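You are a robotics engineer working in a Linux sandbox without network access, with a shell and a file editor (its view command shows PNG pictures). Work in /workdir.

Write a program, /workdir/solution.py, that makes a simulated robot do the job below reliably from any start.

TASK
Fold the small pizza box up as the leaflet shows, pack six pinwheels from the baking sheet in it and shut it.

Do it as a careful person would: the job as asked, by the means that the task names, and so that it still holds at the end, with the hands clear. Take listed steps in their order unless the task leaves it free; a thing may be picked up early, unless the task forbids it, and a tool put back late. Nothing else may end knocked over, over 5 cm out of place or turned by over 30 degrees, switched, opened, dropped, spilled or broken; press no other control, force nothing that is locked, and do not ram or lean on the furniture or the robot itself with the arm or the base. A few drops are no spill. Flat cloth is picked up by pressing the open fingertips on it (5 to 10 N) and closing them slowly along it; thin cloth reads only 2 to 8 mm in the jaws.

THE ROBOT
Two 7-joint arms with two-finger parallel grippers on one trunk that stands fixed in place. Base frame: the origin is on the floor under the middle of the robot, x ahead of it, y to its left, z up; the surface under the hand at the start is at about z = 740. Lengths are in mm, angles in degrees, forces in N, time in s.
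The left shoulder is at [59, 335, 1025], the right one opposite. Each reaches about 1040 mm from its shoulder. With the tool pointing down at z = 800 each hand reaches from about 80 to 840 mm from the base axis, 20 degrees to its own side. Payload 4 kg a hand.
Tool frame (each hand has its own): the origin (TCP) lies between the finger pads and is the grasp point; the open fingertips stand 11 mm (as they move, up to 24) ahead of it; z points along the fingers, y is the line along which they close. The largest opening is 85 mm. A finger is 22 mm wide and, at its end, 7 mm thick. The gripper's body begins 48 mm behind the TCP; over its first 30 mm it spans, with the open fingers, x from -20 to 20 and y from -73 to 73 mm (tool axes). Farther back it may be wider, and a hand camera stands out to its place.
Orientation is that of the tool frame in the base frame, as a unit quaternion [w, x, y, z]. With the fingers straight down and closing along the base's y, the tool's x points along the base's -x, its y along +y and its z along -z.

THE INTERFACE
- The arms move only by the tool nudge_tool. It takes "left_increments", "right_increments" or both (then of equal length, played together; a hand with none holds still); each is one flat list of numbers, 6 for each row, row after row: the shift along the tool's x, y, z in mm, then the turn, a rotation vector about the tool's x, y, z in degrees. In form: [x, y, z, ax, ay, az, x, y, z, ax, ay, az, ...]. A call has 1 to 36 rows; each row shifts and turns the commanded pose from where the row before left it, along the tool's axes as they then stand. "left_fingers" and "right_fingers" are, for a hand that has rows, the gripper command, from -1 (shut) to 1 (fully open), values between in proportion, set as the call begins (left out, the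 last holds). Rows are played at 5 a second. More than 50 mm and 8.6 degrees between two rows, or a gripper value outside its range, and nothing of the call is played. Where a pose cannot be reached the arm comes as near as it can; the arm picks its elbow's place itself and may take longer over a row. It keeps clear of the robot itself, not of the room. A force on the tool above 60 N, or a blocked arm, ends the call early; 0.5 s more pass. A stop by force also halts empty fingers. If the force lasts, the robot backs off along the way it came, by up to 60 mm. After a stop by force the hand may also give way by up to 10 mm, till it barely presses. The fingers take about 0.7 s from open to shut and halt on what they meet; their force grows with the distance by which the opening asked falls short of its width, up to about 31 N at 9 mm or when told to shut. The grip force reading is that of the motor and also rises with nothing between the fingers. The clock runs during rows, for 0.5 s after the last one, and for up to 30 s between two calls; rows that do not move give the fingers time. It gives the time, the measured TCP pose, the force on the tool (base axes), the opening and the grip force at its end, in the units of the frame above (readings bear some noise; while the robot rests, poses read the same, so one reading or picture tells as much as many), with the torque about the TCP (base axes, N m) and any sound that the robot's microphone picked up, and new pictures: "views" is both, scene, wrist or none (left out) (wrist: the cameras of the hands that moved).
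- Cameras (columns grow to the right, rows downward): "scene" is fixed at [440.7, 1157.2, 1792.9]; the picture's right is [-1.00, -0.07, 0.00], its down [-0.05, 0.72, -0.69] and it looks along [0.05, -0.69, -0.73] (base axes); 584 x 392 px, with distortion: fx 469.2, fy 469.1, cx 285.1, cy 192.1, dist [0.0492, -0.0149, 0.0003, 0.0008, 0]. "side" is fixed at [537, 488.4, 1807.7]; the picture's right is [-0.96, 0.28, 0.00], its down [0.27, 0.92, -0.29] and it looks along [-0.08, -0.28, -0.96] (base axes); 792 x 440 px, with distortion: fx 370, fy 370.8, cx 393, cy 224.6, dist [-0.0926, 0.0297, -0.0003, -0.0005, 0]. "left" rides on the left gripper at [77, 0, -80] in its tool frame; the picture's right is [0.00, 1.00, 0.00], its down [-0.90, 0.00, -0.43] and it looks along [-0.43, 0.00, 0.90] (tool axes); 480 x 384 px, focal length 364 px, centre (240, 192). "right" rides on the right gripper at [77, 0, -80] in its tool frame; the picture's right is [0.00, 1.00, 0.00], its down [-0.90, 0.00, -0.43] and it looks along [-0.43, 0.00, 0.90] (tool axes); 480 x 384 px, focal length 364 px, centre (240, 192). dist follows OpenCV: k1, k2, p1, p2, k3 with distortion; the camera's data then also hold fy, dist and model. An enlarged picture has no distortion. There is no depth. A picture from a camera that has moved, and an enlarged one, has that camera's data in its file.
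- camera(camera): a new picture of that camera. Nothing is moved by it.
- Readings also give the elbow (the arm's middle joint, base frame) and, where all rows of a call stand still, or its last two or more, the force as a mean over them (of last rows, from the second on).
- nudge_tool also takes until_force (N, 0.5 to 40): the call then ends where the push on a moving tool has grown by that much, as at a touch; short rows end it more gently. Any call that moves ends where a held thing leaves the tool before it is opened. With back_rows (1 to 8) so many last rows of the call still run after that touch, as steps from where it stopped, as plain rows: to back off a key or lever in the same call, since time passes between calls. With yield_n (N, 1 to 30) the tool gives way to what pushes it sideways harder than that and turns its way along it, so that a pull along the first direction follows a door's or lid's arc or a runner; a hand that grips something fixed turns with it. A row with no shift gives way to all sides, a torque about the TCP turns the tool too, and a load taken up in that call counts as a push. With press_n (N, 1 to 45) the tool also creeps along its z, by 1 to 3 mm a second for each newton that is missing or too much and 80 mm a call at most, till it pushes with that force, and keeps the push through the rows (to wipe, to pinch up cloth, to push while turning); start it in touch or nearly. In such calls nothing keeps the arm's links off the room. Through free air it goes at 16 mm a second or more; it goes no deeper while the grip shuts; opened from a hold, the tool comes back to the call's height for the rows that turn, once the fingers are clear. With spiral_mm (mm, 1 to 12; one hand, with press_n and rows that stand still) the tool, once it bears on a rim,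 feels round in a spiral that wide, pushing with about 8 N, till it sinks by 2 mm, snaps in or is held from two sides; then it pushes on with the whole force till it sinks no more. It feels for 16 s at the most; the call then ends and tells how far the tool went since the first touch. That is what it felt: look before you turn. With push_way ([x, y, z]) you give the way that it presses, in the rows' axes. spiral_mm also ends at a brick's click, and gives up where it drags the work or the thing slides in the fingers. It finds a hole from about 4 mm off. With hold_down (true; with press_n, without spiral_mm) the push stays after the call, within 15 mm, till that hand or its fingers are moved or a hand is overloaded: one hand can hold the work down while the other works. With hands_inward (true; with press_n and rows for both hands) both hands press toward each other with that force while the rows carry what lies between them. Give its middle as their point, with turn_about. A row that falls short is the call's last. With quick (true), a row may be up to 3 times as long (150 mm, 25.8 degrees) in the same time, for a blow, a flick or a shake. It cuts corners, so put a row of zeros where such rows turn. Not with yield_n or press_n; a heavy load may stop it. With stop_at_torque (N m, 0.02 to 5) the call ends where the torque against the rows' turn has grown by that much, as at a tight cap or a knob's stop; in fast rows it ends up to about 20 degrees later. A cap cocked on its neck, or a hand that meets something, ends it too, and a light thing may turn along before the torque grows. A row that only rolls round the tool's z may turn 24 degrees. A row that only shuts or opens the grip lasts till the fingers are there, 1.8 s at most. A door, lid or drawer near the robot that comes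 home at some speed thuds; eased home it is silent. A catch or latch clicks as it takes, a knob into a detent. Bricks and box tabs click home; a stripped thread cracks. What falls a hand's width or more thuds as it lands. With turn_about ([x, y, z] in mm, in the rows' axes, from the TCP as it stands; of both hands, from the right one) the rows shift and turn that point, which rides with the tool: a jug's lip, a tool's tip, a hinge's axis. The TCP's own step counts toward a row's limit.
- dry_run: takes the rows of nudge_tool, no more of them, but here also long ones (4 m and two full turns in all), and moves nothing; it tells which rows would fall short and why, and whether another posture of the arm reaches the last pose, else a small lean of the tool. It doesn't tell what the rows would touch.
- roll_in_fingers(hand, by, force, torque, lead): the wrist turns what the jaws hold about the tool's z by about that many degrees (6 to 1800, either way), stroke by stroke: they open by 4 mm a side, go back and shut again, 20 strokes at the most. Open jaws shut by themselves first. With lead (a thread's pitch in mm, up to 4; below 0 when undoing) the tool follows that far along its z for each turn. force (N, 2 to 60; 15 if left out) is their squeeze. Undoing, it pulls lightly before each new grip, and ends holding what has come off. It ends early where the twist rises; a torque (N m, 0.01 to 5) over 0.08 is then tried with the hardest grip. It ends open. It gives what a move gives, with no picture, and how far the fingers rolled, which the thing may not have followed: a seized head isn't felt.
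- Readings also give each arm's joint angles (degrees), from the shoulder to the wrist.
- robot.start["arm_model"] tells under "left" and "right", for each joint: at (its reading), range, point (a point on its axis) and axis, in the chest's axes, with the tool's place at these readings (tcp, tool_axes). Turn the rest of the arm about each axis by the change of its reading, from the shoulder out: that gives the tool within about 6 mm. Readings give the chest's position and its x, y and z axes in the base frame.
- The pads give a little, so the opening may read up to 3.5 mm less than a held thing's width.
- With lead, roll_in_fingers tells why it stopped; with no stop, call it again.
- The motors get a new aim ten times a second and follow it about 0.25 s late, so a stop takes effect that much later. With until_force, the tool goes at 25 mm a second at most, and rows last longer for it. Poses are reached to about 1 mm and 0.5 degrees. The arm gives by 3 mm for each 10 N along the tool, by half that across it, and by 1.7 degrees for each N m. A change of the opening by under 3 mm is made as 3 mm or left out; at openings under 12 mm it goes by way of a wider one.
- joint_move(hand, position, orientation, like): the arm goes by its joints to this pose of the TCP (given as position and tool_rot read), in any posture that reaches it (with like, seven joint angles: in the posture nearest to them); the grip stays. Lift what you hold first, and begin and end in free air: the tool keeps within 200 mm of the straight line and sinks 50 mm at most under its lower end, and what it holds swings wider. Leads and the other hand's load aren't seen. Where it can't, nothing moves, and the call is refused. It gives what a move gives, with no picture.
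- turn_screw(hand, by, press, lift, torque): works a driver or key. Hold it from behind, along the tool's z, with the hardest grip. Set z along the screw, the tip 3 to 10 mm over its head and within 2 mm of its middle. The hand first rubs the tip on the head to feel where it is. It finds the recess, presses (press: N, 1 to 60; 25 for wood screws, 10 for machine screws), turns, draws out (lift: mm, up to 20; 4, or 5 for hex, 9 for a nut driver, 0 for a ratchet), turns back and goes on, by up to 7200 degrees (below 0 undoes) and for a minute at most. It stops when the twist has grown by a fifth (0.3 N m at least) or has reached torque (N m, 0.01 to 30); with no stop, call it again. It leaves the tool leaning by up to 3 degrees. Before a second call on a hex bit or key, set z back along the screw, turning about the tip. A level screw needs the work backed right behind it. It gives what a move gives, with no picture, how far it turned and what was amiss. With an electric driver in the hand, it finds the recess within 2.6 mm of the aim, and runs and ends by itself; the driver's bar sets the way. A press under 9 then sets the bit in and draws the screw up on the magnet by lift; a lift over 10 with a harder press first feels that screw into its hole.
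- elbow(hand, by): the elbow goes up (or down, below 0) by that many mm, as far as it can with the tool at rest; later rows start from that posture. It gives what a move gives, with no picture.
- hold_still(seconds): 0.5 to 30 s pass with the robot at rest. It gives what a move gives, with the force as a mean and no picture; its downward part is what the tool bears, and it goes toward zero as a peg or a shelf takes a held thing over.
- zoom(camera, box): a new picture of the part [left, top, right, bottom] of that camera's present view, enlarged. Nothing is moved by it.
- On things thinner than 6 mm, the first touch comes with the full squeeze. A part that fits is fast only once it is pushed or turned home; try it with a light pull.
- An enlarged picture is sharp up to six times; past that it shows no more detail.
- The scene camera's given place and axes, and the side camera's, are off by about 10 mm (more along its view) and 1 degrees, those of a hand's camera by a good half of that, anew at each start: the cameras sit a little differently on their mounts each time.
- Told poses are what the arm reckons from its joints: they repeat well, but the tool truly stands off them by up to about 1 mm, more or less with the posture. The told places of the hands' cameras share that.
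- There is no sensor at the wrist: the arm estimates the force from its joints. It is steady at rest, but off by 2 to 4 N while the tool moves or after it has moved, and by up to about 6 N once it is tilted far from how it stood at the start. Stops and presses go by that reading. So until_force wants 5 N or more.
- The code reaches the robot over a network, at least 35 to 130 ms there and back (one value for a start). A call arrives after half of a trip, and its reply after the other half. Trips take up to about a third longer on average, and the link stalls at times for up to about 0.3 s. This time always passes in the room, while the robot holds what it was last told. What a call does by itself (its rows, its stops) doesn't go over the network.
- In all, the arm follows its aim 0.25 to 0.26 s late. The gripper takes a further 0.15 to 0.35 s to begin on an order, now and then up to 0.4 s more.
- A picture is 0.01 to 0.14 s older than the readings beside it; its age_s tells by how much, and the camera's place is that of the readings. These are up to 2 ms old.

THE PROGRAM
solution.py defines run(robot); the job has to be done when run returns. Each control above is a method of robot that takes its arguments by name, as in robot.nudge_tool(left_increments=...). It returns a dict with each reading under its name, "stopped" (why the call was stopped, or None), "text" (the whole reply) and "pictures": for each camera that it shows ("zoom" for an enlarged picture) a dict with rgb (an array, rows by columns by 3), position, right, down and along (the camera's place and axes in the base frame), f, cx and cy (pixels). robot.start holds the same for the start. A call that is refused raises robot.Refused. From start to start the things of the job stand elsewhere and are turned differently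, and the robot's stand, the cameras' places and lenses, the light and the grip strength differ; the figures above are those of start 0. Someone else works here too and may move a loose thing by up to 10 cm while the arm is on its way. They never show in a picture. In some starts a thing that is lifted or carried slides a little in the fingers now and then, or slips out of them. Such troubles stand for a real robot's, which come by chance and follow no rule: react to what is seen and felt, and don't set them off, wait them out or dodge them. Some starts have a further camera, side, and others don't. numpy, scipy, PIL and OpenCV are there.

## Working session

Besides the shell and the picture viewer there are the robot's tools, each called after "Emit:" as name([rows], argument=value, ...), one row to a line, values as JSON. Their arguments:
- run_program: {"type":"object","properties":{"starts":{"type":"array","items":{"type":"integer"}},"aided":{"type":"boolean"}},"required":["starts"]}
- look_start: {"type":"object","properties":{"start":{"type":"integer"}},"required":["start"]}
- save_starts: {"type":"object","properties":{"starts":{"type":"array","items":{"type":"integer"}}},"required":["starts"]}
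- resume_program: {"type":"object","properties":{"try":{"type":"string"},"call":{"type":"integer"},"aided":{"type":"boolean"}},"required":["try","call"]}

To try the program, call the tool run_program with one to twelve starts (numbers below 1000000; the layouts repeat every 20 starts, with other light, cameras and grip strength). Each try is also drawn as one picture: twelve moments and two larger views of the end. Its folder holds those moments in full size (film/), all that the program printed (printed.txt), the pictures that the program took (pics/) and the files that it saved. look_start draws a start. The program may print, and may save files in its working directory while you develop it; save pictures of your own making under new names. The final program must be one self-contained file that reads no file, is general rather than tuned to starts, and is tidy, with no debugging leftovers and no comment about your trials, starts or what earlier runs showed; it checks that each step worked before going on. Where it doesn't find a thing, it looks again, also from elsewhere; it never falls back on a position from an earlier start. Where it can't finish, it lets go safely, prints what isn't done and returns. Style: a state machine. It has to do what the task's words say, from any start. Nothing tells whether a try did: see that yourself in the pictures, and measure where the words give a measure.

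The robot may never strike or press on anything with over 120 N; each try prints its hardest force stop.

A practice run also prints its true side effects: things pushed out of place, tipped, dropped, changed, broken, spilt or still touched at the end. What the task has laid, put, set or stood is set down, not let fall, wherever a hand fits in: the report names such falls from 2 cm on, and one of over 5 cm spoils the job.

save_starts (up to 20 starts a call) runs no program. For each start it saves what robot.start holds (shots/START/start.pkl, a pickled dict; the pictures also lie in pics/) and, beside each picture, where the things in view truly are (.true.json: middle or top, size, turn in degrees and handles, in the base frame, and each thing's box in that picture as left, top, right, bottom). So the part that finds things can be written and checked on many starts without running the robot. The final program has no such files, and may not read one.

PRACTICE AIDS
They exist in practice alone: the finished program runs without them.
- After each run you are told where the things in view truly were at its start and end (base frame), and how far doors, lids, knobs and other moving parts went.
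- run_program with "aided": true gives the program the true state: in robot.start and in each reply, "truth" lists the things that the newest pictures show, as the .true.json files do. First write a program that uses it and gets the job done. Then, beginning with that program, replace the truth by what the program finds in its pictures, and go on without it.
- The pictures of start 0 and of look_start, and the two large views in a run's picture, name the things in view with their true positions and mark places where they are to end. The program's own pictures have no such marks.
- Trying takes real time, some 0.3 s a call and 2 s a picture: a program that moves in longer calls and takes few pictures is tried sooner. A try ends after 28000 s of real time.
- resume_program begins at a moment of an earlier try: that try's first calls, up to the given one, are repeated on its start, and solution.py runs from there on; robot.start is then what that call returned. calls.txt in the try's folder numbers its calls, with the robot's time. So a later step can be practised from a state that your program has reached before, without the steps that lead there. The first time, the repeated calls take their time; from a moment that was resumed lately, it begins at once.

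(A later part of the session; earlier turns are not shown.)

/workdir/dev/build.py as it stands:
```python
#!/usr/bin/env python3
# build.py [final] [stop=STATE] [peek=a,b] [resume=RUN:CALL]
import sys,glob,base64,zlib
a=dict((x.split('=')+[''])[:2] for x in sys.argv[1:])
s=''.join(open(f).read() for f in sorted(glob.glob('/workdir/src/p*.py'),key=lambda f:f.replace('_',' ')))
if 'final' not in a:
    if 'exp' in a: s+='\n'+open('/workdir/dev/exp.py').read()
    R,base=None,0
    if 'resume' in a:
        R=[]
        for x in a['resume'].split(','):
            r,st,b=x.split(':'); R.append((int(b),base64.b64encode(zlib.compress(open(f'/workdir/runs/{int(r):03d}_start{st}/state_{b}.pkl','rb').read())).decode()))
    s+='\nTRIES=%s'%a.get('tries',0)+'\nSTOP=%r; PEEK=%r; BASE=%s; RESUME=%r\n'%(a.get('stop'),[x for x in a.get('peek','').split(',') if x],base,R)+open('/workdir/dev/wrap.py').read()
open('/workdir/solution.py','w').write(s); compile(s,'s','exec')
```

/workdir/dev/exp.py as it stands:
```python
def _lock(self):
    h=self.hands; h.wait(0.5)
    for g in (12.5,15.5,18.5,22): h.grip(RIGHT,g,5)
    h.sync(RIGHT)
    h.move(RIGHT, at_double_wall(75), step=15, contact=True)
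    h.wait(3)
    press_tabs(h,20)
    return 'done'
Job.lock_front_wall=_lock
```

```bash
cd /workdir; cat src/p3_fold.py; cat src/p1b_table.py
```

```text
# ---------------------------------------------------------------- placing the blank

def slide_blank(hands, shift):
    """Draw the blank along under the left fingertips, which lag a little."""
    spot = vec(0, 70, 3, 0, 0, 180)
    hands.move(LEFT, shifted(spot, dz=60), gap=0)
    hands.move(LEFT, shifted(spot, dz=10), step=25)
    spot[2] = hands.touch(LEFT, 2 * HALF_CARD)
    hands.holding.add(LEFT)
    hands.move(LEFT, shifted(spot, *(1.1 * shift + 4 * unit(shift))), step=5, contact=True, press_n=12)
    hands.lift(LEFT, 130)


def turn_blank(hands, angle):
    """Push the end of the flap sideways: the blank swings about a point near the middle of its floor."""
    su, pivot = (NEAR if angle < 0 else FAR), vec(0, -20, 0)
    lean = 22 if su == NEAR else 0

    def at(a, off, z):
        point = pivot + about_z(a) @ (vec(su * (88 + off), 367, z) - pivot)
        return vec(*point, lean * cos(a), lean * sin(a), 270 + a)

    on_card = su * min(abs(angle), 20) + 2 * su
    hands.move(LEFT, at(on_card, 0, 110), gap=0)
    hands.move(LEFT, at(on_card, 0, 14), step=25)
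    z = hands.touch(LEFT, 2 * HALF_CARD) - 2 * HALF_CARD
    hands.move(LEFT, at(on_card, 0, 20), at(0, 12, 20), at(0, 12, z), step=20)
    hands.move(LEFT, *[at(a, 0, z) for a in np.linspace(0, angle, 8)], step=8, contact=True)
    hands.move(LEFT, at(angle, 8, z + 6), at(angle, 8, 130), step=30)


# ---------------------------------------------------------------- folding strokes

def scoop(hands, hand, edge, outward, roll, push, rise, gap=60, clear=8):
    """Lift a flat edge off the table: press a pad against it and draw it up by friction.

    The other hand must hold the blank down.
    """
    edge, outward = vec(*edge), vec(*outward)
    point = pad_edge(gap, roll, outward)

    def at(distance, z):
        return vec(*(edge + distance * outward), z, *(5 * outward), roll)

    def resistance():
        return hands.force(hand)[:2] @ outward

    def beyond():
        return (hands.measured(hand, point)[:2] - edge) @ outward

    hands.move(hand, at(clear, 110), point=point, gap=gap)
    hands.move(hand, at(clear, 7), point=point, step=20)
    table = hands.touch(hand, 0, point)
    hands.move(hand, at(2, table - 1.5), point=point, step=2, contact=True)
    for force in (9, push):
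        hands.stay(hand, 6, press_n=force, push_way=hands.way(hand, (*(-0.97 * outward), -0.25)))
    caught = beyond() > -12
    if caught:
        hands.move(hand, shifted(hands.pose(hand, point), dz=rise + 3), point=point, step=1.2, contact=True,
                   press_n=push, push_way=hands.way(hand, (*-outward, 0)))
    back = max(8 - beyond(), 0) * outward + 0.35 * resistance() * outward
    hands.move(hand, shifted(hands.pose(hand, point), *back, 0 if caught else 10), point=point, step=8, contact=True)
    hands.sync(hand)


def overfold(hands, hand, hinge, outward, length, roll, angle, lean, dwell, first=12):
    """Slip a fingertip under a raised edge and fold its panel to `angle`, so that the crease takes a set."""
    hinge, outward, lean, gap = vec(*hinge), vec(*outward), vec(*lean), 60
    point = pad_edge(gap, roll, outward)

    def at(distance, z, leaning=0.0):
        return vec(*(hinge + distance * outward), z, *(5 * outward + leaning * lean), roll)

    def bearing(a):
        leaning = np.clip((a - 70) / 50, 0, 1)
        if a < 80:
            return at(length * cos(a) + HALF_CARD * sin(a) - 5 * (80 - a) / 70,
                      max(2, HALF_CARD + length * sin(a) - 12), leaning)
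        return at((length - 12) * cos(a) + HALF_CARD * sin(a),
                  (length - 12) * sin(a) + HALF_CARD * (1 - cos(a)), leaning)

    if hands.pose(hand)[2] > 100:
        hands.move(hand, at(length + 8, 110), point=point, gap=gap)
    hands.move(hand, at(length + 8, 15), point=point, step=20, gap=gap)
    hands.move(hand, at(length + 8, 2), *map(bearing, [*range(first, angle, 7), angle]),
               point=point, step=8, contact=True)
    hands.wait(dwell)
    hands.move(hand, *map(bearing, range(angle - 12, int(0.55 * angle) - 12, -12)), point=point, step=12)
    clear = shifted(hands.pose(hand, point), *(4 * outward))
    hands.move(hand, clear, shifted(clear, dz=70), point=point)


def fold_ear(hands, hand, su, sv, attitude, side_angle, angle, dwell):
    """Circle the hinge of a standing side's ear with the shut fingers."""
    hinge = vec(su * (SIDE_HINGE + 28 * cos(side_angle) / sin(side_angle)), sv * EAR_HINGE)

    def at(a, off=0, z=16):
        along, outward = vec(-su * sin(a), sv * cos(a)), vec(su * cos(a), sv * sin(a))
        wide, thick = abs(outward @ about_z(attitude[2])[:2, :2])
        half = max(11 * wide + 6.5 * thick, 6.5 * wide + 13 * thick)
        return vec(*(hinge + 40 * along + (HALF_CARD + half + off) * outward), z, *attitude)

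    hands.move(hand, at(0, 8, 110), gap=0)
    hands.move(hand, at(0, 8), step=25)
    hands.move(hand, *map(at, [*range(0, angle, 10), angle]), step=9)
    hands.wait(dwell)
    hands.move(hand, *map(at, range(angle - 15, 70, -15)), at(75, 3), at(75, 3, 100), step=16)


def straighten_side(hands, su):
    """Push a side past upright again: folding its ear draws it outward."""
    def at(distance, z):
        return vec(su * (SIDE_HINGE + distance), -70, z, 0, -5, -90)

    hands.move(RIGHT, at(28, 100), at(28, 38), at(12, 38), step=10)
    hands.wait(1)
    hands.move(RIGHT, at(28, 38), at(28, 100), step=15)


def front_finger(gap):
    return pad_edge(gap, 0, vec(0, -1))


def at_front(v, z, lean):
    return vec(0, v, z, 0, lean, 0)


def raise_front_wall(hands, wall):
    """Slip one finger under the front wall, now at this angle, and stand it up.

    The hand leans far back, which keeps the inner wall's edge off its palm; the other finger ends over that edge.
    """
    point, lean, first = front_finger(76), 50, round(0.8 * wall)

    def under(a):
        corner = vec(0, FRONT_HINGE, HALF_CARD) + 50 * heading(180 - a) + HALF_CARD * heading(270 - a)
        _, v, z = corner - 11 * heading(180 - max(a, 90 - lean))
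        return at_front(v, max(7, z), -lean)

    before = shifted(under(first), dv=-18)
    hands.move(RIGHT, shifted(before, dv=-16, dz=107), point=point, gap=76)
    hands.move(RIGHT, shifted(before, dv=-3, dz=17), point=point, step=15)
    hands.move(RIGHT, before, *map(under, range(first, 90, 6)), at_front(-103, 37, -lean), point=point, step=8)


def roll_inner_wall(hands):
    """With one finger before the front wall, lay the other's tip on the inner wall and roll it in over the ears."""
    hands.move(RIGHT, at_front(-104, 39, -66), point=front_finger(76), turn=4)
    for gap in (66, 56, 46, 36):
        hands.move(RIGHT, *[at_front(-104.5, 39, -66)] * 3, point=front_finger(gap), gap=gap)
    swing = (-105, 35, -46), (-105.5, 30, -38), (-106, 24, -31), (-104.5, 21, -18), (-104, 22, 0)
    hands.move(RIGHT, *[at_front(*pose) for pose in swing], point=front_finger(36), step=3, turn=3)
    hands.grip(RIGHT, 27, 3)


def ease_open(hands):
    """Let go of the double wall step by step, so that its tabs drop into their slots instead of jumping them."""
    for gap in (12.5, 15.5, 18.5):
        hands.grip(RIGHT, gap, 5)
    hands.release(RIGHT, 22)


def pinch_inner_wall(hands):
    """The tabs catch on the floor: pinch both walls and rock the hand, so that the pad lifts them over."""
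    def at(z, lean):
        return at_front(-103.5 - 0.016 * (52 - z) * max(lean, 0), z, lean)

    gap = 27
    for z in (16, 13, 11):
        hands.move(RIGHT, at(z, 0), at(z, 12), point=front_finger(gap), step=4, turn=2, contact=True)
        hands.grip(RIGHT, 0)
        for lean in (12, 8, 4, 0, -4):
            hands.move(RIGHT, at(z, lean), point=front_finger(hands.gap(RIGHT)), turn=1.5, contact=True)
            if lean < 12 and hands.gap(RIGHT) < 11:
                ease_open(hands)
                return
        gap = min(29, hands.gap(RIGHT) + 7)
        hands.release(RIGHT, gap)
    raise Trouble("the inner wall did not go down")


def at_double_wall(z):
    return vec(0, DOUBLE_WALL, z, 0, 0, 0)


def align_tabs(hands):
    """Pinch the foot of the double wall, which brings the tabs over their slots.  Tells whether it is double."""
    hands.move(RIGHT, at_double_wall(min(75, hands.pose(RIGHT)[2])), gap=22)
    hands.sync(RIGHT)
    hands.move(RIGHT, at_double_wall(8), step=4, until_force=15)
    double = hands.pose(RIGHT)[2] < 14
    if double:
        hands.grip(RIGHT, 0, 5)
        double = 7.5 < hands.gap(RIGHT) < 12
        ease_open(hands)
    hands.move(RIGHT, at_double_wall(75), step=15)
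    return double


def press_tabs(hands, force):
    """Press on the top of the double wall, so that the tabs go into their slots, and harder once they have clicked."""
    hands.release(RIGHT, 0)
    hands.move(RIGHT, shifted(at_double_wall(59), dv=1), step=8)
    hands.holding.add(RIGHT)
    hands.stay(RIGHT, 12, press_n=force)
    if hands.clicks >= 2:
        hands.stay(RIGHT, 12, press_n=34)
    hands.lift(RIGHT, 75)


PINCH_Z = 23.0


def pinch_front(hands, hand, roll):
    """Take the locked front wall between the pads."""
    pose = vec(0, DOUBLE_WALL, PINCH_Z, 0, 0, roll)
    hands.move(hand, shifted(pose, dz=75), gap=36)
    hands.move(hand, pose, step=15)
    hands.grip(hand, 0, 5)
    if not 6 < hands.gap(hand) < 13:
        raise Trouble("the front wall is not between the fingers")


def tip_tray(hands, slide):
    """Holding the front wall, stand the tray on its back edge: this folds the back wall, with the lid lying flat."""
    most = 88

    def at(tilt, moved):
        hinge = vec(0, BACK_HINGE - moved, HALF_CARD - 0.08 * min(tilt, 10))
        point = hinge - (BACK_HINGE - DOUBLE_WALL) * heading(-tilt) + (PINCH_Z - HALF_CARD) * heading(90 - tilt)
        return vec(*point, 0, tilt, 180)

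    hands.move(LEFT, *[at(tilt, slide * tilt / most) for tilt in range(2, most + 1, 2)], step=10)
    hands.wait(4)
    hands.move(LEFT, *[at(tilt, slide) for tilt in range(most - 4, -1, -4)], step=16)


def twist_in_fork(hands, at, first, last, dwell):
    """Turn the nearly shut fingers, a panel between them, along at(angle, share of the way), and let it spring back."""
    hands.grip(LEFT, 6, 5)
    hands.move(LEFT, *[at(a, (a - first) / (last - first)) for a in range(last, first + 6, -6)][::-1], turn=6)
    hands.wait(dwell)
    rest = int(0.55 * last)
    hands.move(LEFT, *[at(a, (a - rest) / (last - rest)) for a in range(last - 8, rest, -8)])
    hands.release(LEFT, 22)
    return rest


def fold_wing(hands, su, slope, angle):
    """Fold a wing, now at `angle`, of the open lid, which rests at this slope."""
    roll, first = 180 if su == FAR else 0, max(0, round(angle))

    def at(a, lifted, along=150, out=22):
        hinge, length, face = lid_axes(slope + 11 * min(1, 3 * lifted))
        wing, tilt = su * cos(a) * U + sin(a) * face, 0.375 * a
        point = hinge + su * WING_HINGE * U + along * length + out * wing
        return pose_along(point, -cos(tilt) * length - sin(tilt) * wing, wing, roll - su * a)

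    start = at(first, 0, 250, 27)
    hands.move(LEFT, vec(*start[:2], 300, 0, 30, start[5]), start, gap=70)
    hands.move(LEFT, at(first, 0, 155), step=20)
    end = at(twist_in_fork(hands, at, first, 126, 5), 0, 210, 67)
    hands.move(LEFT, end, vec(*end[:2], 300, 0, 30, end[5]))


def fold_flap(hands, slope, angle):
    """Fold the flap, now at `angle`, of the open lid, which rests at this slope."""
    first = max(0, round(angle))

    def at(a, lowered, out=11):
        hinge, length, face = lid_axes(slope - 5 * min(1, 1.3 * lowered))
        flap = cos(a) * length + sin(a) * face
        return pose_along(hinge + LID_LENGTH * length + out * flap, -flap, U, 180)

    start = at(max(first, 10), 0, 80)
    hands.move(LEFT, vec(*start[:2], 300, 0, 30, 180), start, gap=70)
    hands.move(LEFT, at(max(first, 10), 0, 16), step=20)
    hands.move(LEFT, at(twist_in_fork(hands, at, first, 120, 5), 0, 110))


# ---------------------------------------------------------------- packing

SPOTS = [(u, v) for v in (38, -30) for u in (55, 0, -55)]
GRASP_Z, HOVER_Z, OVER_WALL_Z = 32.0, 85.0, 92.0          # heights of the TCP


def free_roll(middle, others):
    """The roll at which the fingers fit best between other pinwheels and the box's walls."""
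    def room(roll):
        fingers = [middle[:2] + (about_z(roll) @ vec(x, y, 0))[:2] for x in (-11, 11) for y in (-38, 38)]
        return min(8, *[np.linalg.norm(f - other[:2]) - PINWHEEL_RADIUS for f in fingers for other in others],
                   *[abs(abs(f).max() - 98) - 12 for f in fingers])

    return max((0, -30, -60, -90, -120, -150), key=room)


def apart(a, b):
    return math.hypot(a[0] - b[0], a[1] - b[1])


def grip_gently(hands):
    """Close on soft food, a hair more each time, till the fingers just bear on it; tells whether they do."""
    gap, touched = 44.3, False
    while gap > 38:
        hands.grip(RIGHT, gap, 3)
        readings = [hands.squeeze(RIGHT)]
        while len(readings) < 3 and max(readings) > 0.3:
            hands.stay(RIGHT, 1)
            readings.append(hands.squeeze(RIGHT))
        if np.mean(readings) >= 0.8:
            return True
        touched = touched or np.mean(readings) > 0.3
        hands.grip(RIGHT, gap + 5, 1)
        gap -= 0.15 if touched else 0.35
    return False


def shows_held(view, hands):
    """Whether a pinwheel fills the space between the fingers in the right camera's picture."""
    position, rotation = hands.tool(RIGHT)
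    middle = position + patch(vec(0, 0, GRASP_Z - PINWHEEL_Z), 8, 2.0) @ rotation.T
    return dough_at(view, middle).mean() > 0.75


# ---------------------------------------------------------------- shutting

def astride_corner(su, raised, lean, along, out=0.0, behind=0.0, gap=60):
    """One finger behind the lid, which is raised by this angle, and the other outside its wing."""
    hinge, length, face = lid_axes(min(raised, 90), max(raised - 90, 0))
    attitude = vec(*lean, 235 if su == FAR else -55)
    rotation = orientation(attitude)
    sy = np.sign(su * rotation[0, 1])
    inner, outer = ([rotation @ vec(x, side * gap / 2, tip_depth(gap)) for x in (-11, 11)] for side in (-sy, sy))
    inner, outer = max(inner, key=lambda p: p @ face), min(outer, key=lambda p: su * p[0])
    point = hinge + along * length - (HALF_CARD + behind) * face - inner
    depth = (point + outer - hinge) @ face + behind
    point[0] = su * (WING_HINGE + HALF_CARD - depth * sin(7) + out) - outer[0]
    return vec(*point, *attitude)


def astride_flap(lid, flap, out=0.0, above=0.0, gap=36):
    """One finger on the lid and the other in front of its flap."""
    hinge, length, face = lid_axes(90, lid)
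    attitude = vec(0, -15, 0)
    inner, outer = (orientation(attitude) @ vec(0, side * gap / 2, tip_depth(gap)) for side in (1, -1))
    front = sin(flap) * length - cos(flap) * face
    v, z = np.linalg.solve([face[1:], front[1:]], [(hinge - inner) @ face - HALF_CARD - above,
                                                   (hinge + LID_LENGTH * length - outer) @ front + HALF_CARD + out])
    return vec(0, v, z, *attitude)


def on_lid(lid, u, along, attitude):
    """The shut fingers resting on the lid."""
    hinge, length, face = lid_axes(90, lid)
    rotation = orientation(attitude)
    corner = max(rotation @ vec(x, y, 0) @ face for x in (-11, 11) for y in (-6.5, 6.5))
    return vec(*(hinge + u * U + along * length - (HALF_CARD + corner) * face - rotation @ TIP), *attitude)


def raise_lid(hands, raised):
    """Reach behind the open lid, which rests at this angle, with the left hand and stand it up."""
    def at(a, *place):
        return astride_corner(FAR, a, (8 * min(a - 30, 70) / 70, np.clip(81.6 - 0.72 * a, 8, 55)), *place)

    start = at(raised, 250, 30, 32)
    hands.move(LEFT, vec(100, 330, 300, 0, 20, 200), vec(*start[:2], max(260, start[2]), *start[3:]), start,
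               point=TCP, gap=60)
    hands.move(LEFT, at(raised, 158, 30, 32), point=TCP, step=20)
    hands.move(LEFT, *[at(a, 158, 22) for a in [*np.arange(raised + 1, 94, 4), 94]], point=TCP, step=15)


def guide_wings(hands):
    """With a hand on each corner of the standing lid, press the wings in and lead them inside the sides."""
    def both(raised, out=0.0):
        k = np.clip((raised - 102) / 40, 0, 1)
        return (astride_corner(FAR, raised, (8, 8 - 8 * k), 158 - 30 * k, out),
                astride_corner(NEAR, raised, (-8, -14 - 10 * k), 158 - 30 * k, out))

    hands.move(RIGHT, vec(-150, 60, 330, -8, -14, -55), astride_corner(NEAR, 94, (-8, -14), 250, 27, 12),
               point=TCP, gap=60)
    hands.move(RIGHT, astride_corner(NEAR, 94, (-8, -14), 158, 27, 12), point=TCP, step=20)
    hands.move_both(both(94, 22), both(94), step=5)
    hands.move_both(*map(both, [*range(96, 150, 3), 150]), both(150, 12))


def keep_lid_down(hands, lid):
    """Lay a left fingertip on the half-shut lid, now at this angle, so that it cannot spring open."""
    def at(a):
        return on_lid(a, 40, 75, (8, 12, 270))

    hands.move(LEFT, shifted(at(lid), 0, 15, 50), shifted(at(lid), 0, 5, 10), point=TCP, gap=0)
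    hands.move(LEFT, at(lid), at(66), point=TCP, step=3)


def take_flap(hands):
    """Set the right hand astride the lid's front edge, and the left behind the box so that it cannot slide."""
    start = astride_flap(62, 104, 12, 8)
    hands.move(RIGHT, shifted(start, 0, -10, 30), start, point=TCP, step=15, gap=36)
    hands.move(RIGHT, astride_flap(66, 104, 10), astride_flap(70, 104, 8), point=TCP, step=5)
    hands.move(LEFT, shifted(hands.pose(LEFT), 0, 20, 40), vec(0, 130, 100, 0, 0, 270))
    hands.move(LEFT, vec(0, 130, 30, 0, 0, 270), vec(0, 115, 30, 0, 0, 270),
               point=vec(0, 0, tip_depth(70)), step=20, gap=70)


def tuck_flap(hands):
    """Bend the flap in and lower the lid, so that the flap goes down behind the front wall."""
    hands.move(RIGHT, astride_flap(70, 106, -6), point=TCP, step=3)
    for lid in (74, 78, 80, 82):
        hands.move(RIGHT, astride_flap(lid, 139 - lid / 2, -6), point=TCP, step=3)
        if hands.force(RIGHT)[2] > 14:
            raise Trouble("the flap stands on the front wall")
    hands.move(RIGHT, astride_flap(83, 95, 2), point=TCP, step=3)
    hands.move(RIGHT, astride_flap(83, 95, 2, 25), point=TCP, step=6)


def press_lid(hands):
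    hands.move(RIGHT, vec(0, -60, 110, 0, 0, 0), gap=0)
    for lid in (80, 86, 88, 90, 91, 92):
        hands.move(RIGHT, on_lid(lid, 0, 165, (0, 0, 0)), point=TCP, step=4)
        if hands.force(RIGHT)[2] > 12:
            break
    hands.wait(8)
    hands.lift(RIGHT, 130)


# ---------------------------------------------------------------- seeing the table

MAP_CORNER, MAP_SHAPE, MAP_STEP = vec(120, -300), (160, 240), 5.0

# Room that the blank and the hands need: rows of (u, v, clearance).
OUTLINE_NEEDS = np.column_stack([EDGE_POINT[::6, :2], np.full(len(EDGE_POINT[::6]), 12)])
WORK_NEEDS = np.array([(-165, 0, 12), (-146, -150, 5), (-146, 150, 5), (-135, 320, 0), (-80, 384, 5), (80, 384, 10),
                       *[(u, -207, 18) for u in range(-90, 91, 30)], (0, -220, 20), (146, -156, 18),
                       *[(175, v, 30) for v in range(-160, 161, 40)], *[(150, v, 25) for v in range(200, 341, 35)]])


def places(yaws):
    return (Frame(x, y, yaw) for x in range(380, 601, 5) for y in range(80, 331, 10) for yaw in yaws)


class Table:
    """The x of the table's near edge, and a map of the distance to whatever is neither bare table nor blank."""

    def __init__(self, views, box):
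        cells = MAP_CORNER + MAP_STEP * np.indices(MAP_SHAPE).reshape(2, -1).T
        points = np.column_stack([cells, np.full(len(cells), TABLE_Z)])
        bare = np.zeros(len(cells), bool)
        for view in views:
            pixels = view.project(points)
            red, green, blue = read(view.rgb, pixels).T
            bare |= view.shows(pixels) & (green > 1.07 * red) & (green > blue) & (green > 20)
        bare = cv2.morphologyEx(bare.reshape(MAP_SHAPE).astype(np.uint8), cv2.MORPH_OPEN, np.ones((3, 3)))
        flat = box.frame.local(points)[:, :2]
        blank = np.any([inside(flat, panel.outline) for panel in BLANK.values()], axis=0).reshape(MAP_SHAPE)
        free = bare | cv2.dilate(blank.astype(np.uint8), np.ones((3, 3)))
        first_row = np.argmax(bare.sum(axis=1) >= 8)
        free[:first_row + 3] = 1
        free = cv2.morphologyEx(free, cv2.MORPH_CLOSE, np.ones((3, 3)))
        self.edge = MAP_CORNER[0] + MAP_STEP * (first_row - 1)
        self.room = MAP_STEP * (cv2.distanceTransform(free, cv2.DIST_L2, 3)
                                - cv2.distanceTransform(1 - free, cv2.DIST_L2, 3))

    def crowding(self, frame, needs, overhang=0):
        """How far the room falls short of the needs; they may stand out over the edge by `overhang`."""
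        points = frame.world(needs * vec(1, 1, 0))[:, :2]
        room = read(self.room, (points - MAP_CORNER)[:, ::-1] / MAP_STEP + 0.5)
        lack = np.maximum(needs[:, 2] - np.minimum(room, points[:, 0] - self.edge + overhang), 0)
        return (lack.max() / 4) ** 2 + np.sum((lack / 12) ** 2)

    def cost(self, frame):
        """How badly the blank would lie here, for the arms' reach and for the room that the hands need."""
        awkward = ((frame.x - 455) / 30) ** 2 + ((frame.y - 185) / 45) ** 2 + (frame.yaw / 5) ** 2
        return awkward + self.crowding(frame, WORK_NEEDS)

    def best_place(self):
        return min(places(range(-12, 13, 3)), key=self.cost)

    def turning_place(self, start, goal):
        """A place on the way at which the blank has room to turn to the goal's yaw."""
        def cost(frame):
            ways = [math.hypot(frame.x - end.x, frame.y - end.y) for end in (start, goal)]
            passed = [replace(frame, yaw=yaw) for yaw in np.linspace(start.yaw, goal.yaw, 4)]
            passed += [Frame((frame.x + end.x) / 2, (frame.y + end.y) / 2, end.yaw) for end in (start, goal)]
            return (ways[0] / 60 + ways[1] / 90 + ((frame.x - 470) / 60) ** 2
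                    + max(self.crowding(each, OUTLINE_NEEDS, 150) for each in passed)
                    + self.crowding(passed[3], OUTLINE_NEEDS, 20))

        return min([start, *places([start.yaw])], key=cost)
```

```bash
cd /workdir; python3 dev/build.py && echo built; cat dev/wrap.py
```

```text
built


# ======================= DEV WRAPPER =======================
import builtins, json as _json, pickle as _pickle, time as _time, traceback as _tb
_LOG=open('log.txt','w')
def print(*a): builtins.print(*a,file=_LOG); _LOG.flush()
_SH={'left side':'near side','right side':'far side','left front ear':'near front ear','right front ear':'far front ear','left back ear':'near back ear','right back ear':'far back ear','left lid wing':'near wing','right lid wing':'far wing','lid flap':'flap'}
def _ab(n): return ''.join(w[0] for w in n.split()).upper() if ' ' in n else n[:3].upper()
class Spy:
    def __init__(s,r): s._r=r; s.start=r.start; s.n=BASE; s.Refused=r.Refused; s.T={}; s.P=[]; s.trace=open('trace.txt','w'); s.t=0
    def __getattr__(s,k):
        f=getattr(s._r,k)
        def g(**kw):
            if PEEK and k=='nudge_tool' and s.peek: kw['views']='scene'
            x=f(**kw); s.n+=1; s.t=x.get('time_s',s.t)
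            t=x.get('truth')
            if t is not None:
                t=t['things'] if isinstance(t,dict) else t
                s.T={_SH.get(n,n):y for y in t for n in[y['name'].replace('small pizza box ','')]}; s.P=[y for y in t if y['name']=='pinwheel']
            if x.get('heard'): print('  heard',s.n,x['heard'])
            if x.get('stopped') and 'as much as' not in x['stopped']: print('  stop',s.n,x['stopped'][:110])
            hs=[h for h in(LEFT,RIGHT) if h+'_increments' in kw or kw.get('hand')==h]
            line='%d %s t%.0f '%(s.n,k[:5],s.t)
            for h in hs:
                H=JOB.hands; old=H.reply; H.reply={**old,**x}
                line+='%s tip %.1f %.1f %.1f'%(h[0],*H.measured(h))+' F %.0f %.0f %.0f'%tuple(H.force(h))+' g%.1f f%.0f e%.0f '%(H.gap(h),x[h+'_finger_force'],np.linalg.norm(H.aim[h][0]-H.tool(h)[0]))+'j%s '%','.join('%.0f'%q for q in H.reply[h+'_joint angles']); H.reply=old
            tx=[l for l in x['text'].split('\n') if not l.startswith(('left_','right_','chest','time_s','left joints','right joints','stops so')) and 'as much as was asked' not in l] if k!='camera' else ''
            builtins.print(line,s.tr() if t is not None else '',str(tx)[:200] if tx else '',file=s.trace); s.trace.flush()
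            return x
        return g
    peek=False
    def tr(s):
        b=s.T.get('small pizza box')
        return ('box %d,%d,%d y%d t%d '%(*b['centre'],b['yaw'],b['tilt']) if b else '')+' '.join('%s=%.0f'%(_ab(n),y['now']) for n,y in s.T.items() if 'now' in y and abs(y['now'])>1.6)
_VIEWS=[]
def _dump():
    with open('views.pkl','wb') as f: _pickle.dump(_VIEWS,f)
_pic=Job.picture
def _picture(self,hand):
    v=_pic(self,hand); S=self.hands.robot
    v.id=len(_VIEWS); _VIEWS.append(dict(n=S.n,hand=hand,shot={**self.hands.reply['pictures'][hand],'rgb':cv2.imencode('.png',self.hands.reply['pictures'][hand]['rgb'])[1]},balls=self.hands.balls(),error=self.errors[hand].copy(),tint=self.tints.get(hand),box=(vars(self.box.frame).copy(),dict(self.box.angles)),T=S.T,P=S.P)); return v
Job.picture=_picture
def _cmp(self,box,names):
    S=self.hands.robot; b=S.T.get('small pizza box'); f=box.frame
    t='%.1f %.1f %.1f'%(f.x,f.y,f.yaw)+(' d(%.0f %.0f %.0f)'%(f.x-b['centre'][0],f.y-b['centre'][1],f.yaw-b['yaw']) if b else '')
    for n in BLANK:
        tr=S.T.get(n,{}).get('now')
        if n in names or (tr is not None and abs(tr-box.angle(n))>4): t+=' %s=%.0f/%s'%(_ab(n),box.angle(n),'?' if tr is None else '%.0f'%tr)
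    return t
_sight=Job.sight
def _s(self,views,unsure,*a):
    r=_sight(self,views,unsure,*a); _VIEWS[views[-1].id]['unsure']=unsure
    print(' v%d c%d %s %.2f %.2f'%(views[-1].id,self.hands.robot.n,_VIEWS[views[-1].id]['hand'][0],r.share,r.spread),_cmp(self,r.box,[n[0] for n,_ in unsure])); return r
Job.sight=_s
_cal=Job.calibrate
def _c(self,hand,poses):
    r=_cal(self,hand,poses); print(' cal',hand,self.errors[hand].round(2),_cmp(self,self.box,[])); return r
Job.calibrate=_c
_fp=find_pinwheels
def find_pinwheels(view,e):
    r=_fp(view,e); P=JOB.hands.robot.P
    builtins.print(' pw%d/%.0f'%(len(r),max([0]+[min(np.linalg.norm(m[:2]-p['centre'][:2]) for p in P) for m in r]) if P else -1),end='',file=_LOG); return r
_sq=Hands.squeeze
def _h(self,hand):
    if _sq(self,hand)>2.6: builtins.print(' f%.1f'%_sq(self,hand),end='',file=_LOG)
    return _sq(self,hand)
Hands.squeeze=_h
_sh=shows_held
def shows_held(view,hands):
    r=_sh(view,hands); builtins.print(' H' if r else ' -h',end='',file=_LOG); return r
_ea=ear_angle
def ear_angle(view,box,su,sv):
    r=_ea(view,box,su,sv); print('  ear',r); return r
_la=lid_angle
def lid_angle(views,box):
    r=_la(views,box); print(' v%d shut 0.00'%views[-1].id,_cmp(JOB,box.having({'lid':r or 0}),['lid'])); return r
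def _state(name):
    f=getattr(Job,name)
    def g(self):
        S=self.hands.robot; print('==',name,'call',S.n,'t%.0f real%.0f'%(S.t,_time.time()-_T0)); _dump()
        st={k:v for k,v in vars(self).items() if k not in('hands','box')}; st['table']=self.table and vars(self.table)
        with open('state_%d.pkl'%S.n,'wb') as o: _pickle.dump(dict(state=name,job=st,box=(vars(self.box.frame),self.box.angles),aim=self.hands.aim,holding=self.hands.holding),o)
        if name==STOP: return 'done'
        S.peek=name in PEEK
        return f(self)
    setattr(Job,name,g)
for _n in('find_blank','place_blank','calibrate_right','fold_sides','fold_front_ears','lift_front_wall','roll_front_wall','lock_front_wall','fold_back_ears','fold_back_wall','fold_lid_edges','pack','shut_wings','inspect_wings','shut_flap','inspect_lid','check'):
    if hasattr(Job,_n): _state(_n)
_T0=_time.time()
def run(robot):
    global JOB
    Job.TRIES=TRIES or Job.TRIES
    JOB=Job(Spy(robot)); st='find_blank'
    if RESUME:
        import base64,zlib
        JOB.hands.robot.n,d=min(((b,_pickle.loads(zlib.decompress(base64.b64decode(x)))) for b,x in RESUME),key=lambda e:sum(np.linalg.norm(e[1]['aim'][h][0]-robot.start[h+'_position']) for h in(LEFT,RIGHT))); st=d['state']; vars(JOB).update({k:v for k,v in d['job'].items() if k in vars(JOB)}); JOB.believe(Box(Frame(*[d['box'][0][k] for k in('x','y','yaw')]),d['box'][1])); JOB.hands.aim=d['aim']; JOB.hands.holding=d['holding']; JOB.table=Table.__new__(Table); vars(JOB.table).update(d['job'].get('table') or dict(room=d['job']['room'],edge=d['job']['table_edge']))
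    if RESUME and d.get('sync'): JOB.hands.sync(LEFT); JOB.hands.sync(RIGHT)
    try: JOB.run(st)
    except Exception: print(_tb.format_exc()[-700:])
    finally: _dump(); print('end call',JOB.hands.robot.n,'t%.0f real%.0f'%(JOB.hands.robot.t,_time.time()-_T0))
```

Emit:
run_program(starts=[37282,142,162,182,143,150], aided=true)

```text
start 37282: the program ran to its end; ended at 145 s after 98 calls; force stops 0; side effects: none; picture: runs/095_start37282/film.png
truly, at the start (base frame, mm): small pizza box middle [546.0, 216.0, 741.0], turned 30.0 degrees; pinwheel middle [683.0, -251.0, 755.0], turned -59.0 degrees; small pizza box inside top [545.0, 218.0, 743.0], turned 30.0 degrees; pinwheel middle [724.0, -146.0, 755.0], turned 27.0 degrees; pinwheel middle [693.0, -73.0, 755.0], turned -112.0 degrees; pinwheel middle [652.0, -177.0, 755.0], turned -167.0 degrees; pinwheel middle [621.0, -103.0, 755.0], turned -56.0 degrees; pinwheel middle [755.0, -220.0, 755.0], turned -178.0 degrees; small pizza box left side middle [441.0, 156.0, 741.0], turned to 0.0 degrees (shut 90.0, open 0.0); small pizza box left front ear middle [504.0, 46.0, 741.0], turned to 0.0 degrees (shut 90.0, open 0.0); small pizza box left back ear middle [379.0, 266.0, 741.0], turned to 0.0 degrees (shut 90.0, open 0.0); small pizza box front wall middle [608.0, 107.0, 741.0], turned to -0.0 degrees (shut 90.0, open 0.0); small pizza box wall top middle [622.0, 82.0, 741.0], turned to -0.0 degrees (shut 90.0, open 0.0); small pizza box inner wall middle [636.0, 59.0, 741.0], turned to -0.0 degrees (shut 90.0, open 0.0); small pizza box back wall middle [484.0, 326.0, 741.0], turned to -0.0 degrees (shut 90.0, open 0.0); small pizza box right side middle [651.0, 276.0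, 741.0], turned to 0.0 degrees (shut 90.0, open 0.0)
truly, at the end (base frame, mm): small pizza box middle [546.0, 216.0, 741.0], turned 30.0 degrees; pinwheel middle [683.0, -251.0, 755.0], turned -59.0 degrees; small pizza box inside top [545.0, 218.0, 743.0], turned 30.0 degrees; pinwheel middle [724.0, -146.0, 755.0], turned 27.0 degrees; pinwheel middle [693.0, -73.0, 755.0], turned -112.0 degrees; pinwheel middle [652.0, -177.0, 755.0], turned -167.0 degrees; pinwheel middle [621.0, -103.0, 755.0], turned -56.0 degrees; pinwheel middle [755.0, -220.0, 755.0], turned -178.0 degrees; baking sheet middle [688.0, -162.0, 744.0], turned -157.0 degrees; small pizza box right lid wing middle [519.0, 489.0, 741.0], turned to 0.0 degrees (shut 90.0, open 0.0); small pizza box lid middle [424.0, 431.0, 741.0], turned to 0.0 degrees (shut 90.0, open 0.0); small pizza box lid flap middle [366.0, 533.0, 741.0], turned to 0.0 degrees (shut 90.0, open 0.0)
truly, parts that move: small pizza box left side turns from 90 (shut) to 0 (open) degrees: 0 at the start, 0 to 0 on the way, 0 at the end; small pizza box left front ear turns from 90 (shut) to 0 (open) degrees: 0 at the start, 0 to 0 on the way, 0 at the end; small pizza box left back ear turns from 90 (shut) to 0 (open) degrees: 0 at the start, 0 to 0 on the way, 0 at the end; small pizza box front wall turns from 90 (shut) to 0 (open) degrees: -0 at the start, -0 to -0 on the way, -0 at the end; small pizza box wall top turns from 90 (shut) to 0 (open) degrees: -0 at the start, -0 to -0 on the way, -0 at the end; small pizza box inner wall turns from 90 (shut) to 0 (open) degrees: -0 at the start, -0 to -0 on the way, -0 at the end; small pizza box back wall turns from 90 (shut) to 0 (open) degrees: -0 at the start,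 -0 to -0 on the way, -0 at the end; small pizza box right side turns from 90 (shut) to 0 (open) degrees: 0 at the start, 0 to 0 on the way, 0 at the end

start 142: the program ran to its end; ended at 149 s after 98 calls; force stops 0; side effects: none; picture: runs/095_start142/film.png
truly, at the start (base frame, mm): small pizza box middle [546.0, 216.0, 741.0], turned 30.0 degrees; pinwheel middle [683.0, -251.0, 755.0], turned -59.0 degrees; small pizza box inside top [545.0, 218.0, 743.0], turned 30.0 degrees; pinwheel middle [724.0, -147.0, 755.0], turned 27.0 degrees; pinwheel middle [693.0, -73.0, 755.0], turned -112.0 degrees; pinwheel middle [652.0, -177.0, 755.0], turned -167.0 degrees; pinwheel middle [621.0, -104.0, 755.0], turned -56.0 degrees; pinwheel middle [755.0, -220.0, 755.0], turned -178.0 degrees; small pizza box left side middle [441.0, 156.0, 741.0], turned to 0.0 degrees (shut 90.0, open 0.0); small pizza box left front ear middle [504.0, 46.0, 741.0], turned to 0.0 degrees (shut 90.0, open 0.0); small pizza box left back ear middle [379.0, 266.0, 741.0], turned to 0.0 degrees (shut 90.0, open 0.0); small pizza box front wall middle [609.0, 106.0, 741.0], turned to -0.0 degrees (shut 90.0, open 0.0); small pizza box back wall middle [484.0, 326.0, 741.0], turned to -0.0 degrees (shut 90.0, open 0.0); small pizza box wall top middle [622.0, 82.0, 741.0], turned to -0.0 degrees (shut 90.0, open 0.0); baking sheet middle [688.0, -162.0, 744.0], turned -157.0 degrees; small pizza box inner wall middle [636.0, 58.0, 741.0], turned to -0.0 degrees (shut 90.0, open 0.0)
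truly, at the end (base frame, mm): small pizza box middle [546.0, 216.0, 741.0], turned 30.0 degrees; pinwheel middle [683.0, -251.0, 755.0], turned -59.0 degrees; small pizza box inside top [545.0, 218.0, 743.0], turned 30.0 degrees; pinwheel middle [724.0, -147.0, 755.0], turned 27.0 degrees; pinwheel middle [693.0, -73.0, 755.0], turned -112.0 degrees; pinwheel middle [652.0, -177.0, 755.0], turned -167.0 degrees; pinwheel middle [621.0, -104.0, 755.0], turned -56.0 degrees; pinwheel middle [755.0, -220.0, 755.0], turned -178.0 degrees; baking sheet middle [688.0, -162.0, 744.0], turned -157.0 degrees; small pizza box right lid wing middle [519.0, 489.0, 741.0], turned to 0.0 degrees (shut 90.0, open 0.0); small pizza box lid middle [424.0, 431.0, 741.0], turned to 0.0 degrees (shut 90.0, open 0.0); small pizza box lid flap middle [366.0, 532.0, 741.0], turned to 0.0 degrees (shut 90.0, open 0.0)
truly, parts that move: small pizza box left side turns from 90 (shut) to 0 (open) degrees: 0 at the start, 0 to 0 on the way, 0 at the end; small pizza box left front ear turns from 90 (shut) to 0 (open) degrees: 0 at the start, 0 to 0 on the way, 0 at the end; small pizza box left back ear turns from 90 (shut) to 0 (open) degrees: 0 at the start, 0 to 0 on the way, 0 at the end; small pizza box front wall turns from 90 (shut) to 0 (open) degrees: -0 at the start, -0 to -0 on the way, -0 at the end; small pizza box back wall turns from 90 (shut) to 0 (open) degrees: -0 at the start, -0 to -0 on the way, -0 at the end; small pizza box wall top turns from 90 (shut) to 0 (open) degrees: -0 at the start, -0 to -0 on the way, -0 at the end; small pizza box inner wall turns from 90 (shut) to 0 (open) degrees: -0 at the start, -0 to -0 on the way, -0 at the end; small pizza box right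 side turns from 90 (shut) to 0 (open) degrees: 0 at the start, 0 to 0 on the way, 0 at the end

start 162: the program ran to its end; ended at 148 s after 98 calls; force stops 0; side effects: none; picture: runs/095_start162/film.png
truly, at the start (base frame, mm): small pizza box middle [546.0, 216.0, 741.0], turned 30.0 degrees; pinwheel middle [683.0, -251.0, 755.0], turned -59.0 degrees; small pizza box inside top [545.0, 218.0, 743.0], turned 30.0 degrees; pinwheel middle [724.0, -147.0, 755.0], turned 27.0 degrees; pinwheel middle [693.0, -73.0, 755.0], turned -112.0 degrees; pinwheel middle [652.0, -177.0, 755.0], turned -167.0 degrees; pinwheel middle [621.0, -104.0, 755.0], turned -56.0 degrees; pinwheel middle [755.0, -220.0, 755.0], turned -178.0 degrees; small pizza box left side middle [441.0, 156.0, 741.0], turned to 0.0 degrees (shut 90.0, open 0.0); small pizza box front wall middle [609.0, 106.0, 741.0], turned to -0.0 degrees (shut 90.0, open 0.0); small pizza box left front ear middle [504.0, 46.0, 741.0], turned to 0.0 degrees (shut 90.0, open 0.0); small pizza box wall top middle [622.0, 82.0, 741.0], turned to -0.0 degrees (shut 90.0, open 0.0); small pizza box back wall middle [484.0, 326.0, 741.0], turned to -0.0 degrees (shut 90.0, open 0.0); small pizza box left back ear middle [379.0, 266.0, 741.0], turned to 0.0 degrees (shut 90.0, open 0.0); small pizza box right side middle [651.0, 276.0, 741.0], turned to 0.0 degrees (shut 90.0, open 0.0); small pizza box inner wall middle [636.0, 58.0, 741.0], turned to -0.0 degrees (shut 90.0, open 0.0)
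truly, at the end (base frame, mm): small pizza box middle [546.0, 216.0, 741.0], turned 30.0 degrees; pinwheel middle [683.0, -251.0, 755.0], turned -59.0 degrees; small pizza box inside top [545.0, 218.0, 743.0], turned 30.0 degrees; pinwheel middle [724.0, -147.0, 755.0], turned 27.0 degrees; pinwheel middle [693.0, -73.0, 755.0], turned -112.0 degrees; pinwheel middle [652.0, -177.0, 755.0], turned -167.0 degrees; pinwheel middle [621.0, -104.0, 755.0], turned -56.0 degrees; pinwheel middle [755.0, -220.0, 755.0], turned -178.0 degrees; baking sheet middle [688.0, -162.0, 744.0], turned -157.0 degrees; small pizza box right lid wing middle [519.0, 489.0, 741.0], turned to 0.0 degrees (shut 90.0, open 0.0); small pizza box lid middle [424.0, 431.0, 741.0], turned to 0.0 degrees (shut 90.0, open 0.0)
truly, parts that move: small pizza box left side turns from 90 (shut) to 0 (open) degrees: 0 at the start, 0 to 0 on the way, 0 at the end; small pizza box front wall turns from 90 (shut) to 0 (open) degrees: -0 at the start, -0 to -0 on the way, -0 at the end; small pizza box left front ear turns from 90 (shut) to 0 (open) degrees: 0 at the start, 0 to 0 on the way, 0 at the end; small pizza box wall top turns from 90 (shut) to 0 (open) degrees: -0 at the start, -0 to -0 on the way, -0 at the end; small pizza box back wall turns from 90 (shut) to 0 (open) degrees: -0 at the start, -0 to -0 on the way, -0 at the end; small pizza box left back ear turns from 90 (shut) to 0 (open) degrees: 0 at the start, 0 to 0 on the way, 0 at the end; small pizza box right side turns from 90 (shut) to 0 (open) degrees: 0 at the start, 0 to 0 on the way, 0 at the end; small pizza box inner wall turns from 90 (shut) to 0 (open) degrees: -0 at the start, -0 to -0 on the way, -0 at the end

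start 182: the program ran to its end; ended at 140 s after 99 calls; force stops 0; side effects: none; picture: runs/095_start182/film.png
truly, at the start (base frame, mm): small pizza box middle [546.0, 216.0, 741.0], turned 30.0 degrees; pinwheel middle [683.0, -251.0, 755.0], turned -59.0 degrees; small pizza box inside top [545.0, 218.0, 743.0], turned 30.0 degrees; pinwheel middle [724.0, -147.0, 755.0], turned 27.0 degrees; pinwheel middle [693.0, -73.0, 755.0], turned -112.0 degrees; pinwheel middle [652.0, -177.0, 755.0], turned -167.0 degrees; pinwheel middle [621.0, -104.0, 755.0], turned -56.0 degrees; pinwheel middle [755.0, -220.0, 755.0], turned -178.0 degrees; small pizza box left side middle [441.0, 156.0, 741.0], turned to 0.0 degrees (shut 90.0, open 0.0); small pizza box front wall middle [609.0, 106.0, 741.0], turned to -0.0 degrees (shut 90.0, open 0.0); small pizza box left front ear middle [504.0, 46.0, 741.0], turned to 0.0 degrees (shut 90.0, open 0.0); small pizza box wall top middle [622.0, 82.0, 741.0], turned to -0.0 degrees (shut 90.0, open 0.0); small pizza box back wall middle [484.0, 326.0, 741.0], turned to -0.0 degrees (shut 90.0, open 0.0); small pizza box inner wall middle [636.0, 58.0, 741.0], turned to -0.0 degrees (shut 90.0, open 0.0); baking sheet middle [688.0, -162.0, 744.0], turned -157.0 degrees; small pizza box left back ear middle [379.0, 266.0, 741.0], turned to 0.0 degrees (shut 90.0, open 0.0)
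truly, at the end (base frame, mm): small pizza box middle [546.0, 216.0, 741.0], turned 30.0 degrees; pinwheel middle [683.0, -251.0, 755.0], turned -59.0 degrees; small pizza box inside top [545.0, 218.0, 743.0], turned 30.0 degrees; pinwheel middle [724.0, -147.0, 755.0], turned 27.0 degrees; pinwheel middle [693.0, -73.0, 755.0], turned -112.0 degrees; pinwheel middle [652.0, -177.0, 755.0], turned -167.0 degrees; pinwheel middle [621.0, -104.0, 755.0], turned -56.0 degrees; pinwheel middle [755.0, -220.0, 755.0], turned -178.0 degrees; baking sheet middle [688.0, -162.0, 744.0], turned -157.0 degrees; small pizza box right lid wing middle [519.0, 489.0, 741.0], turned to 0.0 degrees (shut 90.0, open 0.0); small pizza box lid middle [424.0, 431.0, 741.0], turned to 0.0 degrees (shut 90.0, open 0.0); small pizza box lid flap middle [366.0, 532.0, 741.0], turned to 0.0 degrees (shut 90.0, open 0.0)
truly, parts that move: small pizza box left side turns from 90 (shut) to 0 (open) degrees: 0 at the start, 0 to 0 on the way, 0 at the end; small pizza box front wall turns from 90 (shut) to 0 (open) degrees: -0 at the start, -0 to -0 on the way, -0 at the end; small pizza box left front ear turns from 90 (shut) to 0 (open) degrees: 0 at the start, 0 to 0 on the way, 0 at the end; small pizza box wall top turns from 90 (shut) to 0 (open) degrees: -0 at the start, -0 to -0 on the way, -0 at the end; small pizza box back wall turns from 90 (shut) to 0 (open) degrees: -0 at the start, -0 to -0 on the way, -0 at the end; small pizza box inner wall turns from 90 (shut) to 0 (open) degrees: -0 at the start, -0 to -0 on the way, -0 at the end; small pizza box left back ear turns from 90 (shut) to 0 (open) degrees: 0 at the start, 0 to 0 on the way, 0 at the end; small pizza box right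 side turns from 90 (shut) to 0 (open) degrees: 0 at the start, 0 to 0 on the way, 0 at the end

start 143: the program ran to its end; ended at 149 s after 98 calls; force stops 0; side effects: none; picture: runs/095_start143/film.png
truly, at the start (base frame, mm): small pizza box middle [400.0, 273.0, 741.0], turned 16.0 degrees; pinwheel middle [489.0, -175.0, 755.0], turned 118.0 degrees; small pizza box inside top [399.0, 275.0, 743.0], turned 16.0 degrees; pinwheel middle [465.0, -99.0, 755.0], turned 8.0 degrees; pinwheel middle [442.0, -22.0, 755.0], turned 115.0 degrees; pinwheel middle [414.0, -198.0, 755.0], turned 62.0 degrees; pinwheel middle [367.0, -45.0, 755.0], turned -3.0 degrees; pinwheel middle [391.0, -122.0, 755.0], turned -159.0 degrees; small pizza box right front ear middle [551.0, 183.0, 741.0], turned to -0.0 degrees (shut 90.0, open 0.0); small pizza box front wall middle [434.0, 152.0, 741.0], turned to -0.0 degrees (shut 90.0, open 0.0); small pizza box wall top middle [441.0, 125.0, 741.0], turned to -0.0 degrees (shut 90.0, open 0.0); small pizza box inner wall middle [449.0, 99.0, 741.0], turned to 0.0 degrees (shut 90.0, open 0.0); small pizza box right side middle [516.0, 306.0, 741.0], turned to 0.0 degrees (shut 90.0, open 0.0); baking sheet middle [428.0, -110.0, 744.0], turned 17.0 degrees; pizza box leaflet middle [766.0, 277.0, 873.0], turned -71.0 degrees; small pizza box left front ear middle [318.0, 118.0, 741.0], turned to -0.0 degrees (shut 90.0, open 0.0)
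truly, at the end (base frame, mm): small pizza box middle [400.0, 273.0, 741.0], turned 16.0 degrees; pinwheel middle [489.0, -175.0, 755.0], turned 118.0 degrees; small pizza box inside top [399.0, 275.0, 743.0], turned 16.0 degrees; pinwheel middle [465.0, -99.0, 755.0], turned 8.0 degrees; pinwheel middle [442.0, -22.0, 755.0], turned 115.0 degrees; pinwheel middle [414.0, -198.0, 755.0], turned 62.0 degrees; pinwheel middle [367.0, -45.0, 755.0], turned -3.0 degrees; pinwheel middle [391.0, -122.0, 755.0], turned -159.0 degrees; baking sheet middle [428.0, -110.0, 744.0], turned 17.0 degrees; small pizza box right lid wing middle [439.0, 545.0, 741.0], turned to 0.0 degrees (shut 90.0, open 0.0); small pizza box right back ear middle [482.0, 427.0, 741.0], turned to 0.0 degrees (shut 90.0, open 0.0)
truly, parts that move: small pizza box right front ear turns from 90 (shut) to 0 (open) degrees: -0 at the start, -0 to -0 on the way, -0 at the end; small pizza box front wall turns from 90 (shut) to 0 (open) degrees: -0 at the start, -0 to -0 on the way, -0 at the end; small pizza box wall top turns from 90 (shut) to 0 (open) degrees: -0 at the start, -0 to -0 on the way, -0 at the end; small pizza box inner wall turns from 90 (shut) to 0 (open) degrees: 0 at the start, 0 to 0 on the way, 0 at the end; small pizza box right side turns from 90 (shut) to 0 (open) degrees: 0 at the start, 0 to 0 on the way, 0 at the end; small pizza box left front ear turns from 90 (shut) to 0 (open) degrees: -0 at the start, -0 to -0 on the way, -0 at the end; small pizza box left side turns from 90 (shut) to 0 (open) degrees: 0 at the start, 0 to 0 on the way, 0 at the end; small pizza box back wall turns from 90 (shut) to 0 (open) degrees: -0 at the start, -0 to -0 on the way, -0 at the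 end

start 150: the program ran to its end; ended at 163 s after 98 calls; force stops 0; side effects: none; picture: runs/095_start150/film.png
truly, at the start (base frame, mm): small pizza box middle [486.0, 183.0, 741.0], turned 28.0 degrees; pinwheel middle [350.0, -148.0, 755.0], turned 4.0 degrees; small pizza box inside top [486.0, 184.0, 743.0], turned 28.0 degrees; pinwheel middle [416.0, -294.0, 755.0], turned 69.0 degrees; pinwheel middle [454.0, -189.0, 755.0], turned 15.0 degrees; pinwheel middle [421.0, -116.0, 755.0], turned 122.0 degrees; pinwheel middle [487.0, -262.0, 755.0], turned 125.0 degrees; pinwheel middle [383.0, -221.0, 755.0], turned -152.0 degrees; small pizza box front wall middle [546.0, 72.0, 741.0], turned to -0.0 degrees (shut 90.0, open 0.0); small pizza box wall top middle [560.0, 47.0, 741.0], turned to -0.0 degrees (shut 90.0, open 0.0); small pizza box inner wall middle [573.0, 23.0, 741.0], turned to 0.0 degrees (shut 90.0, open 0.0); small pizza box right front ear middle [654.0, 128.0, 741.0], turned to -0.0 degrees (shut 90.0, open 0.0); small pizza box left front ear middle [441.0, 13.0, 741.0], turned to -0.0 degrees (shut 90.0, open 0.0); small pizza box right side middle [593.0, 240.0, 741.0], turned to 0.0 degrees (shut 90.0, open 0.0); small pizza box left side middle [380.0, 125.0, 741.0], turned to 0.0 degrees (shut 90.0, open 0.0); pizza box leaflet middle [799.0, 135.0, 873.0], turned -87.0 degrees
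truly, at the end (base frame, mm): small pizza box middle [486.0, 183.0, 741.0], turned 28.0 degrees; pinwheel middle [350.0, -148.0, 755.0], turned 4.0 degrees; small pizza box inside top [486.0, 184.0, 743.0], turned 28.0 degrees; pinwheel middle [416.0, -294.0, 755.0], turned 69.0 degrees; pinwheel middle [454.0, -189.0, 755.0], turned 15.0 degrees; pinwheel middle [421.0, -116.0, 755.0], turned 122.0 degrees; pinwheel middle [487.0, -262.0, 755.0], turned 125.0 degrees; pinwheel middle [383.0, -221.0, 755.0], turned -152.0 degrees; baking sheet middle [418.0, -205.0, 744.0], turned 24.0 degrees; small pizza box right lid wing middle [465.0, 456.0, 741.0], turned to 0.0 degrees (shut 90.0, open 0.0)
truly, parts that move: small pizza box front wall turns from 90 (shut) to 0 (open) degrees: -0 at the start, -0 to -0 on the way, -0 at the end; small pizza box wall top turns from 90 (shut) to 0 (open) degrees: -0 at the start, -0 to -0 on the way, -0 at the end; small pizza box inner wall turns from 90 (shut) to 0 (open) degrees: 0 at the start, 0 to 0 on the way, 0 at the end; small pizza box right front ear turns from 90 (shut) to 0 (open) degrees: -0 at the start, -0 to -0 on the way, -0 at the end; small pizza box left front ear turns from 90 (shut) to 0 (open) degrees: -0 at the start, -0 to -0 on the way, -0 at the end; small pizza box right side turns from 90 (shut) to 0 (open) degrees: 0 at the start, 0 to 0 on the way, 0 at the end; small pizza box left side turns from 90 (shut) to 0 (open) degrees: 0 at the start, 0 to 0 on the way, 0 at the end; small pizza box back wall turns from 90 (shut) to 0 (open) degrees: -0 at the start, -0 to -0 on the way, -0 at the end
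```

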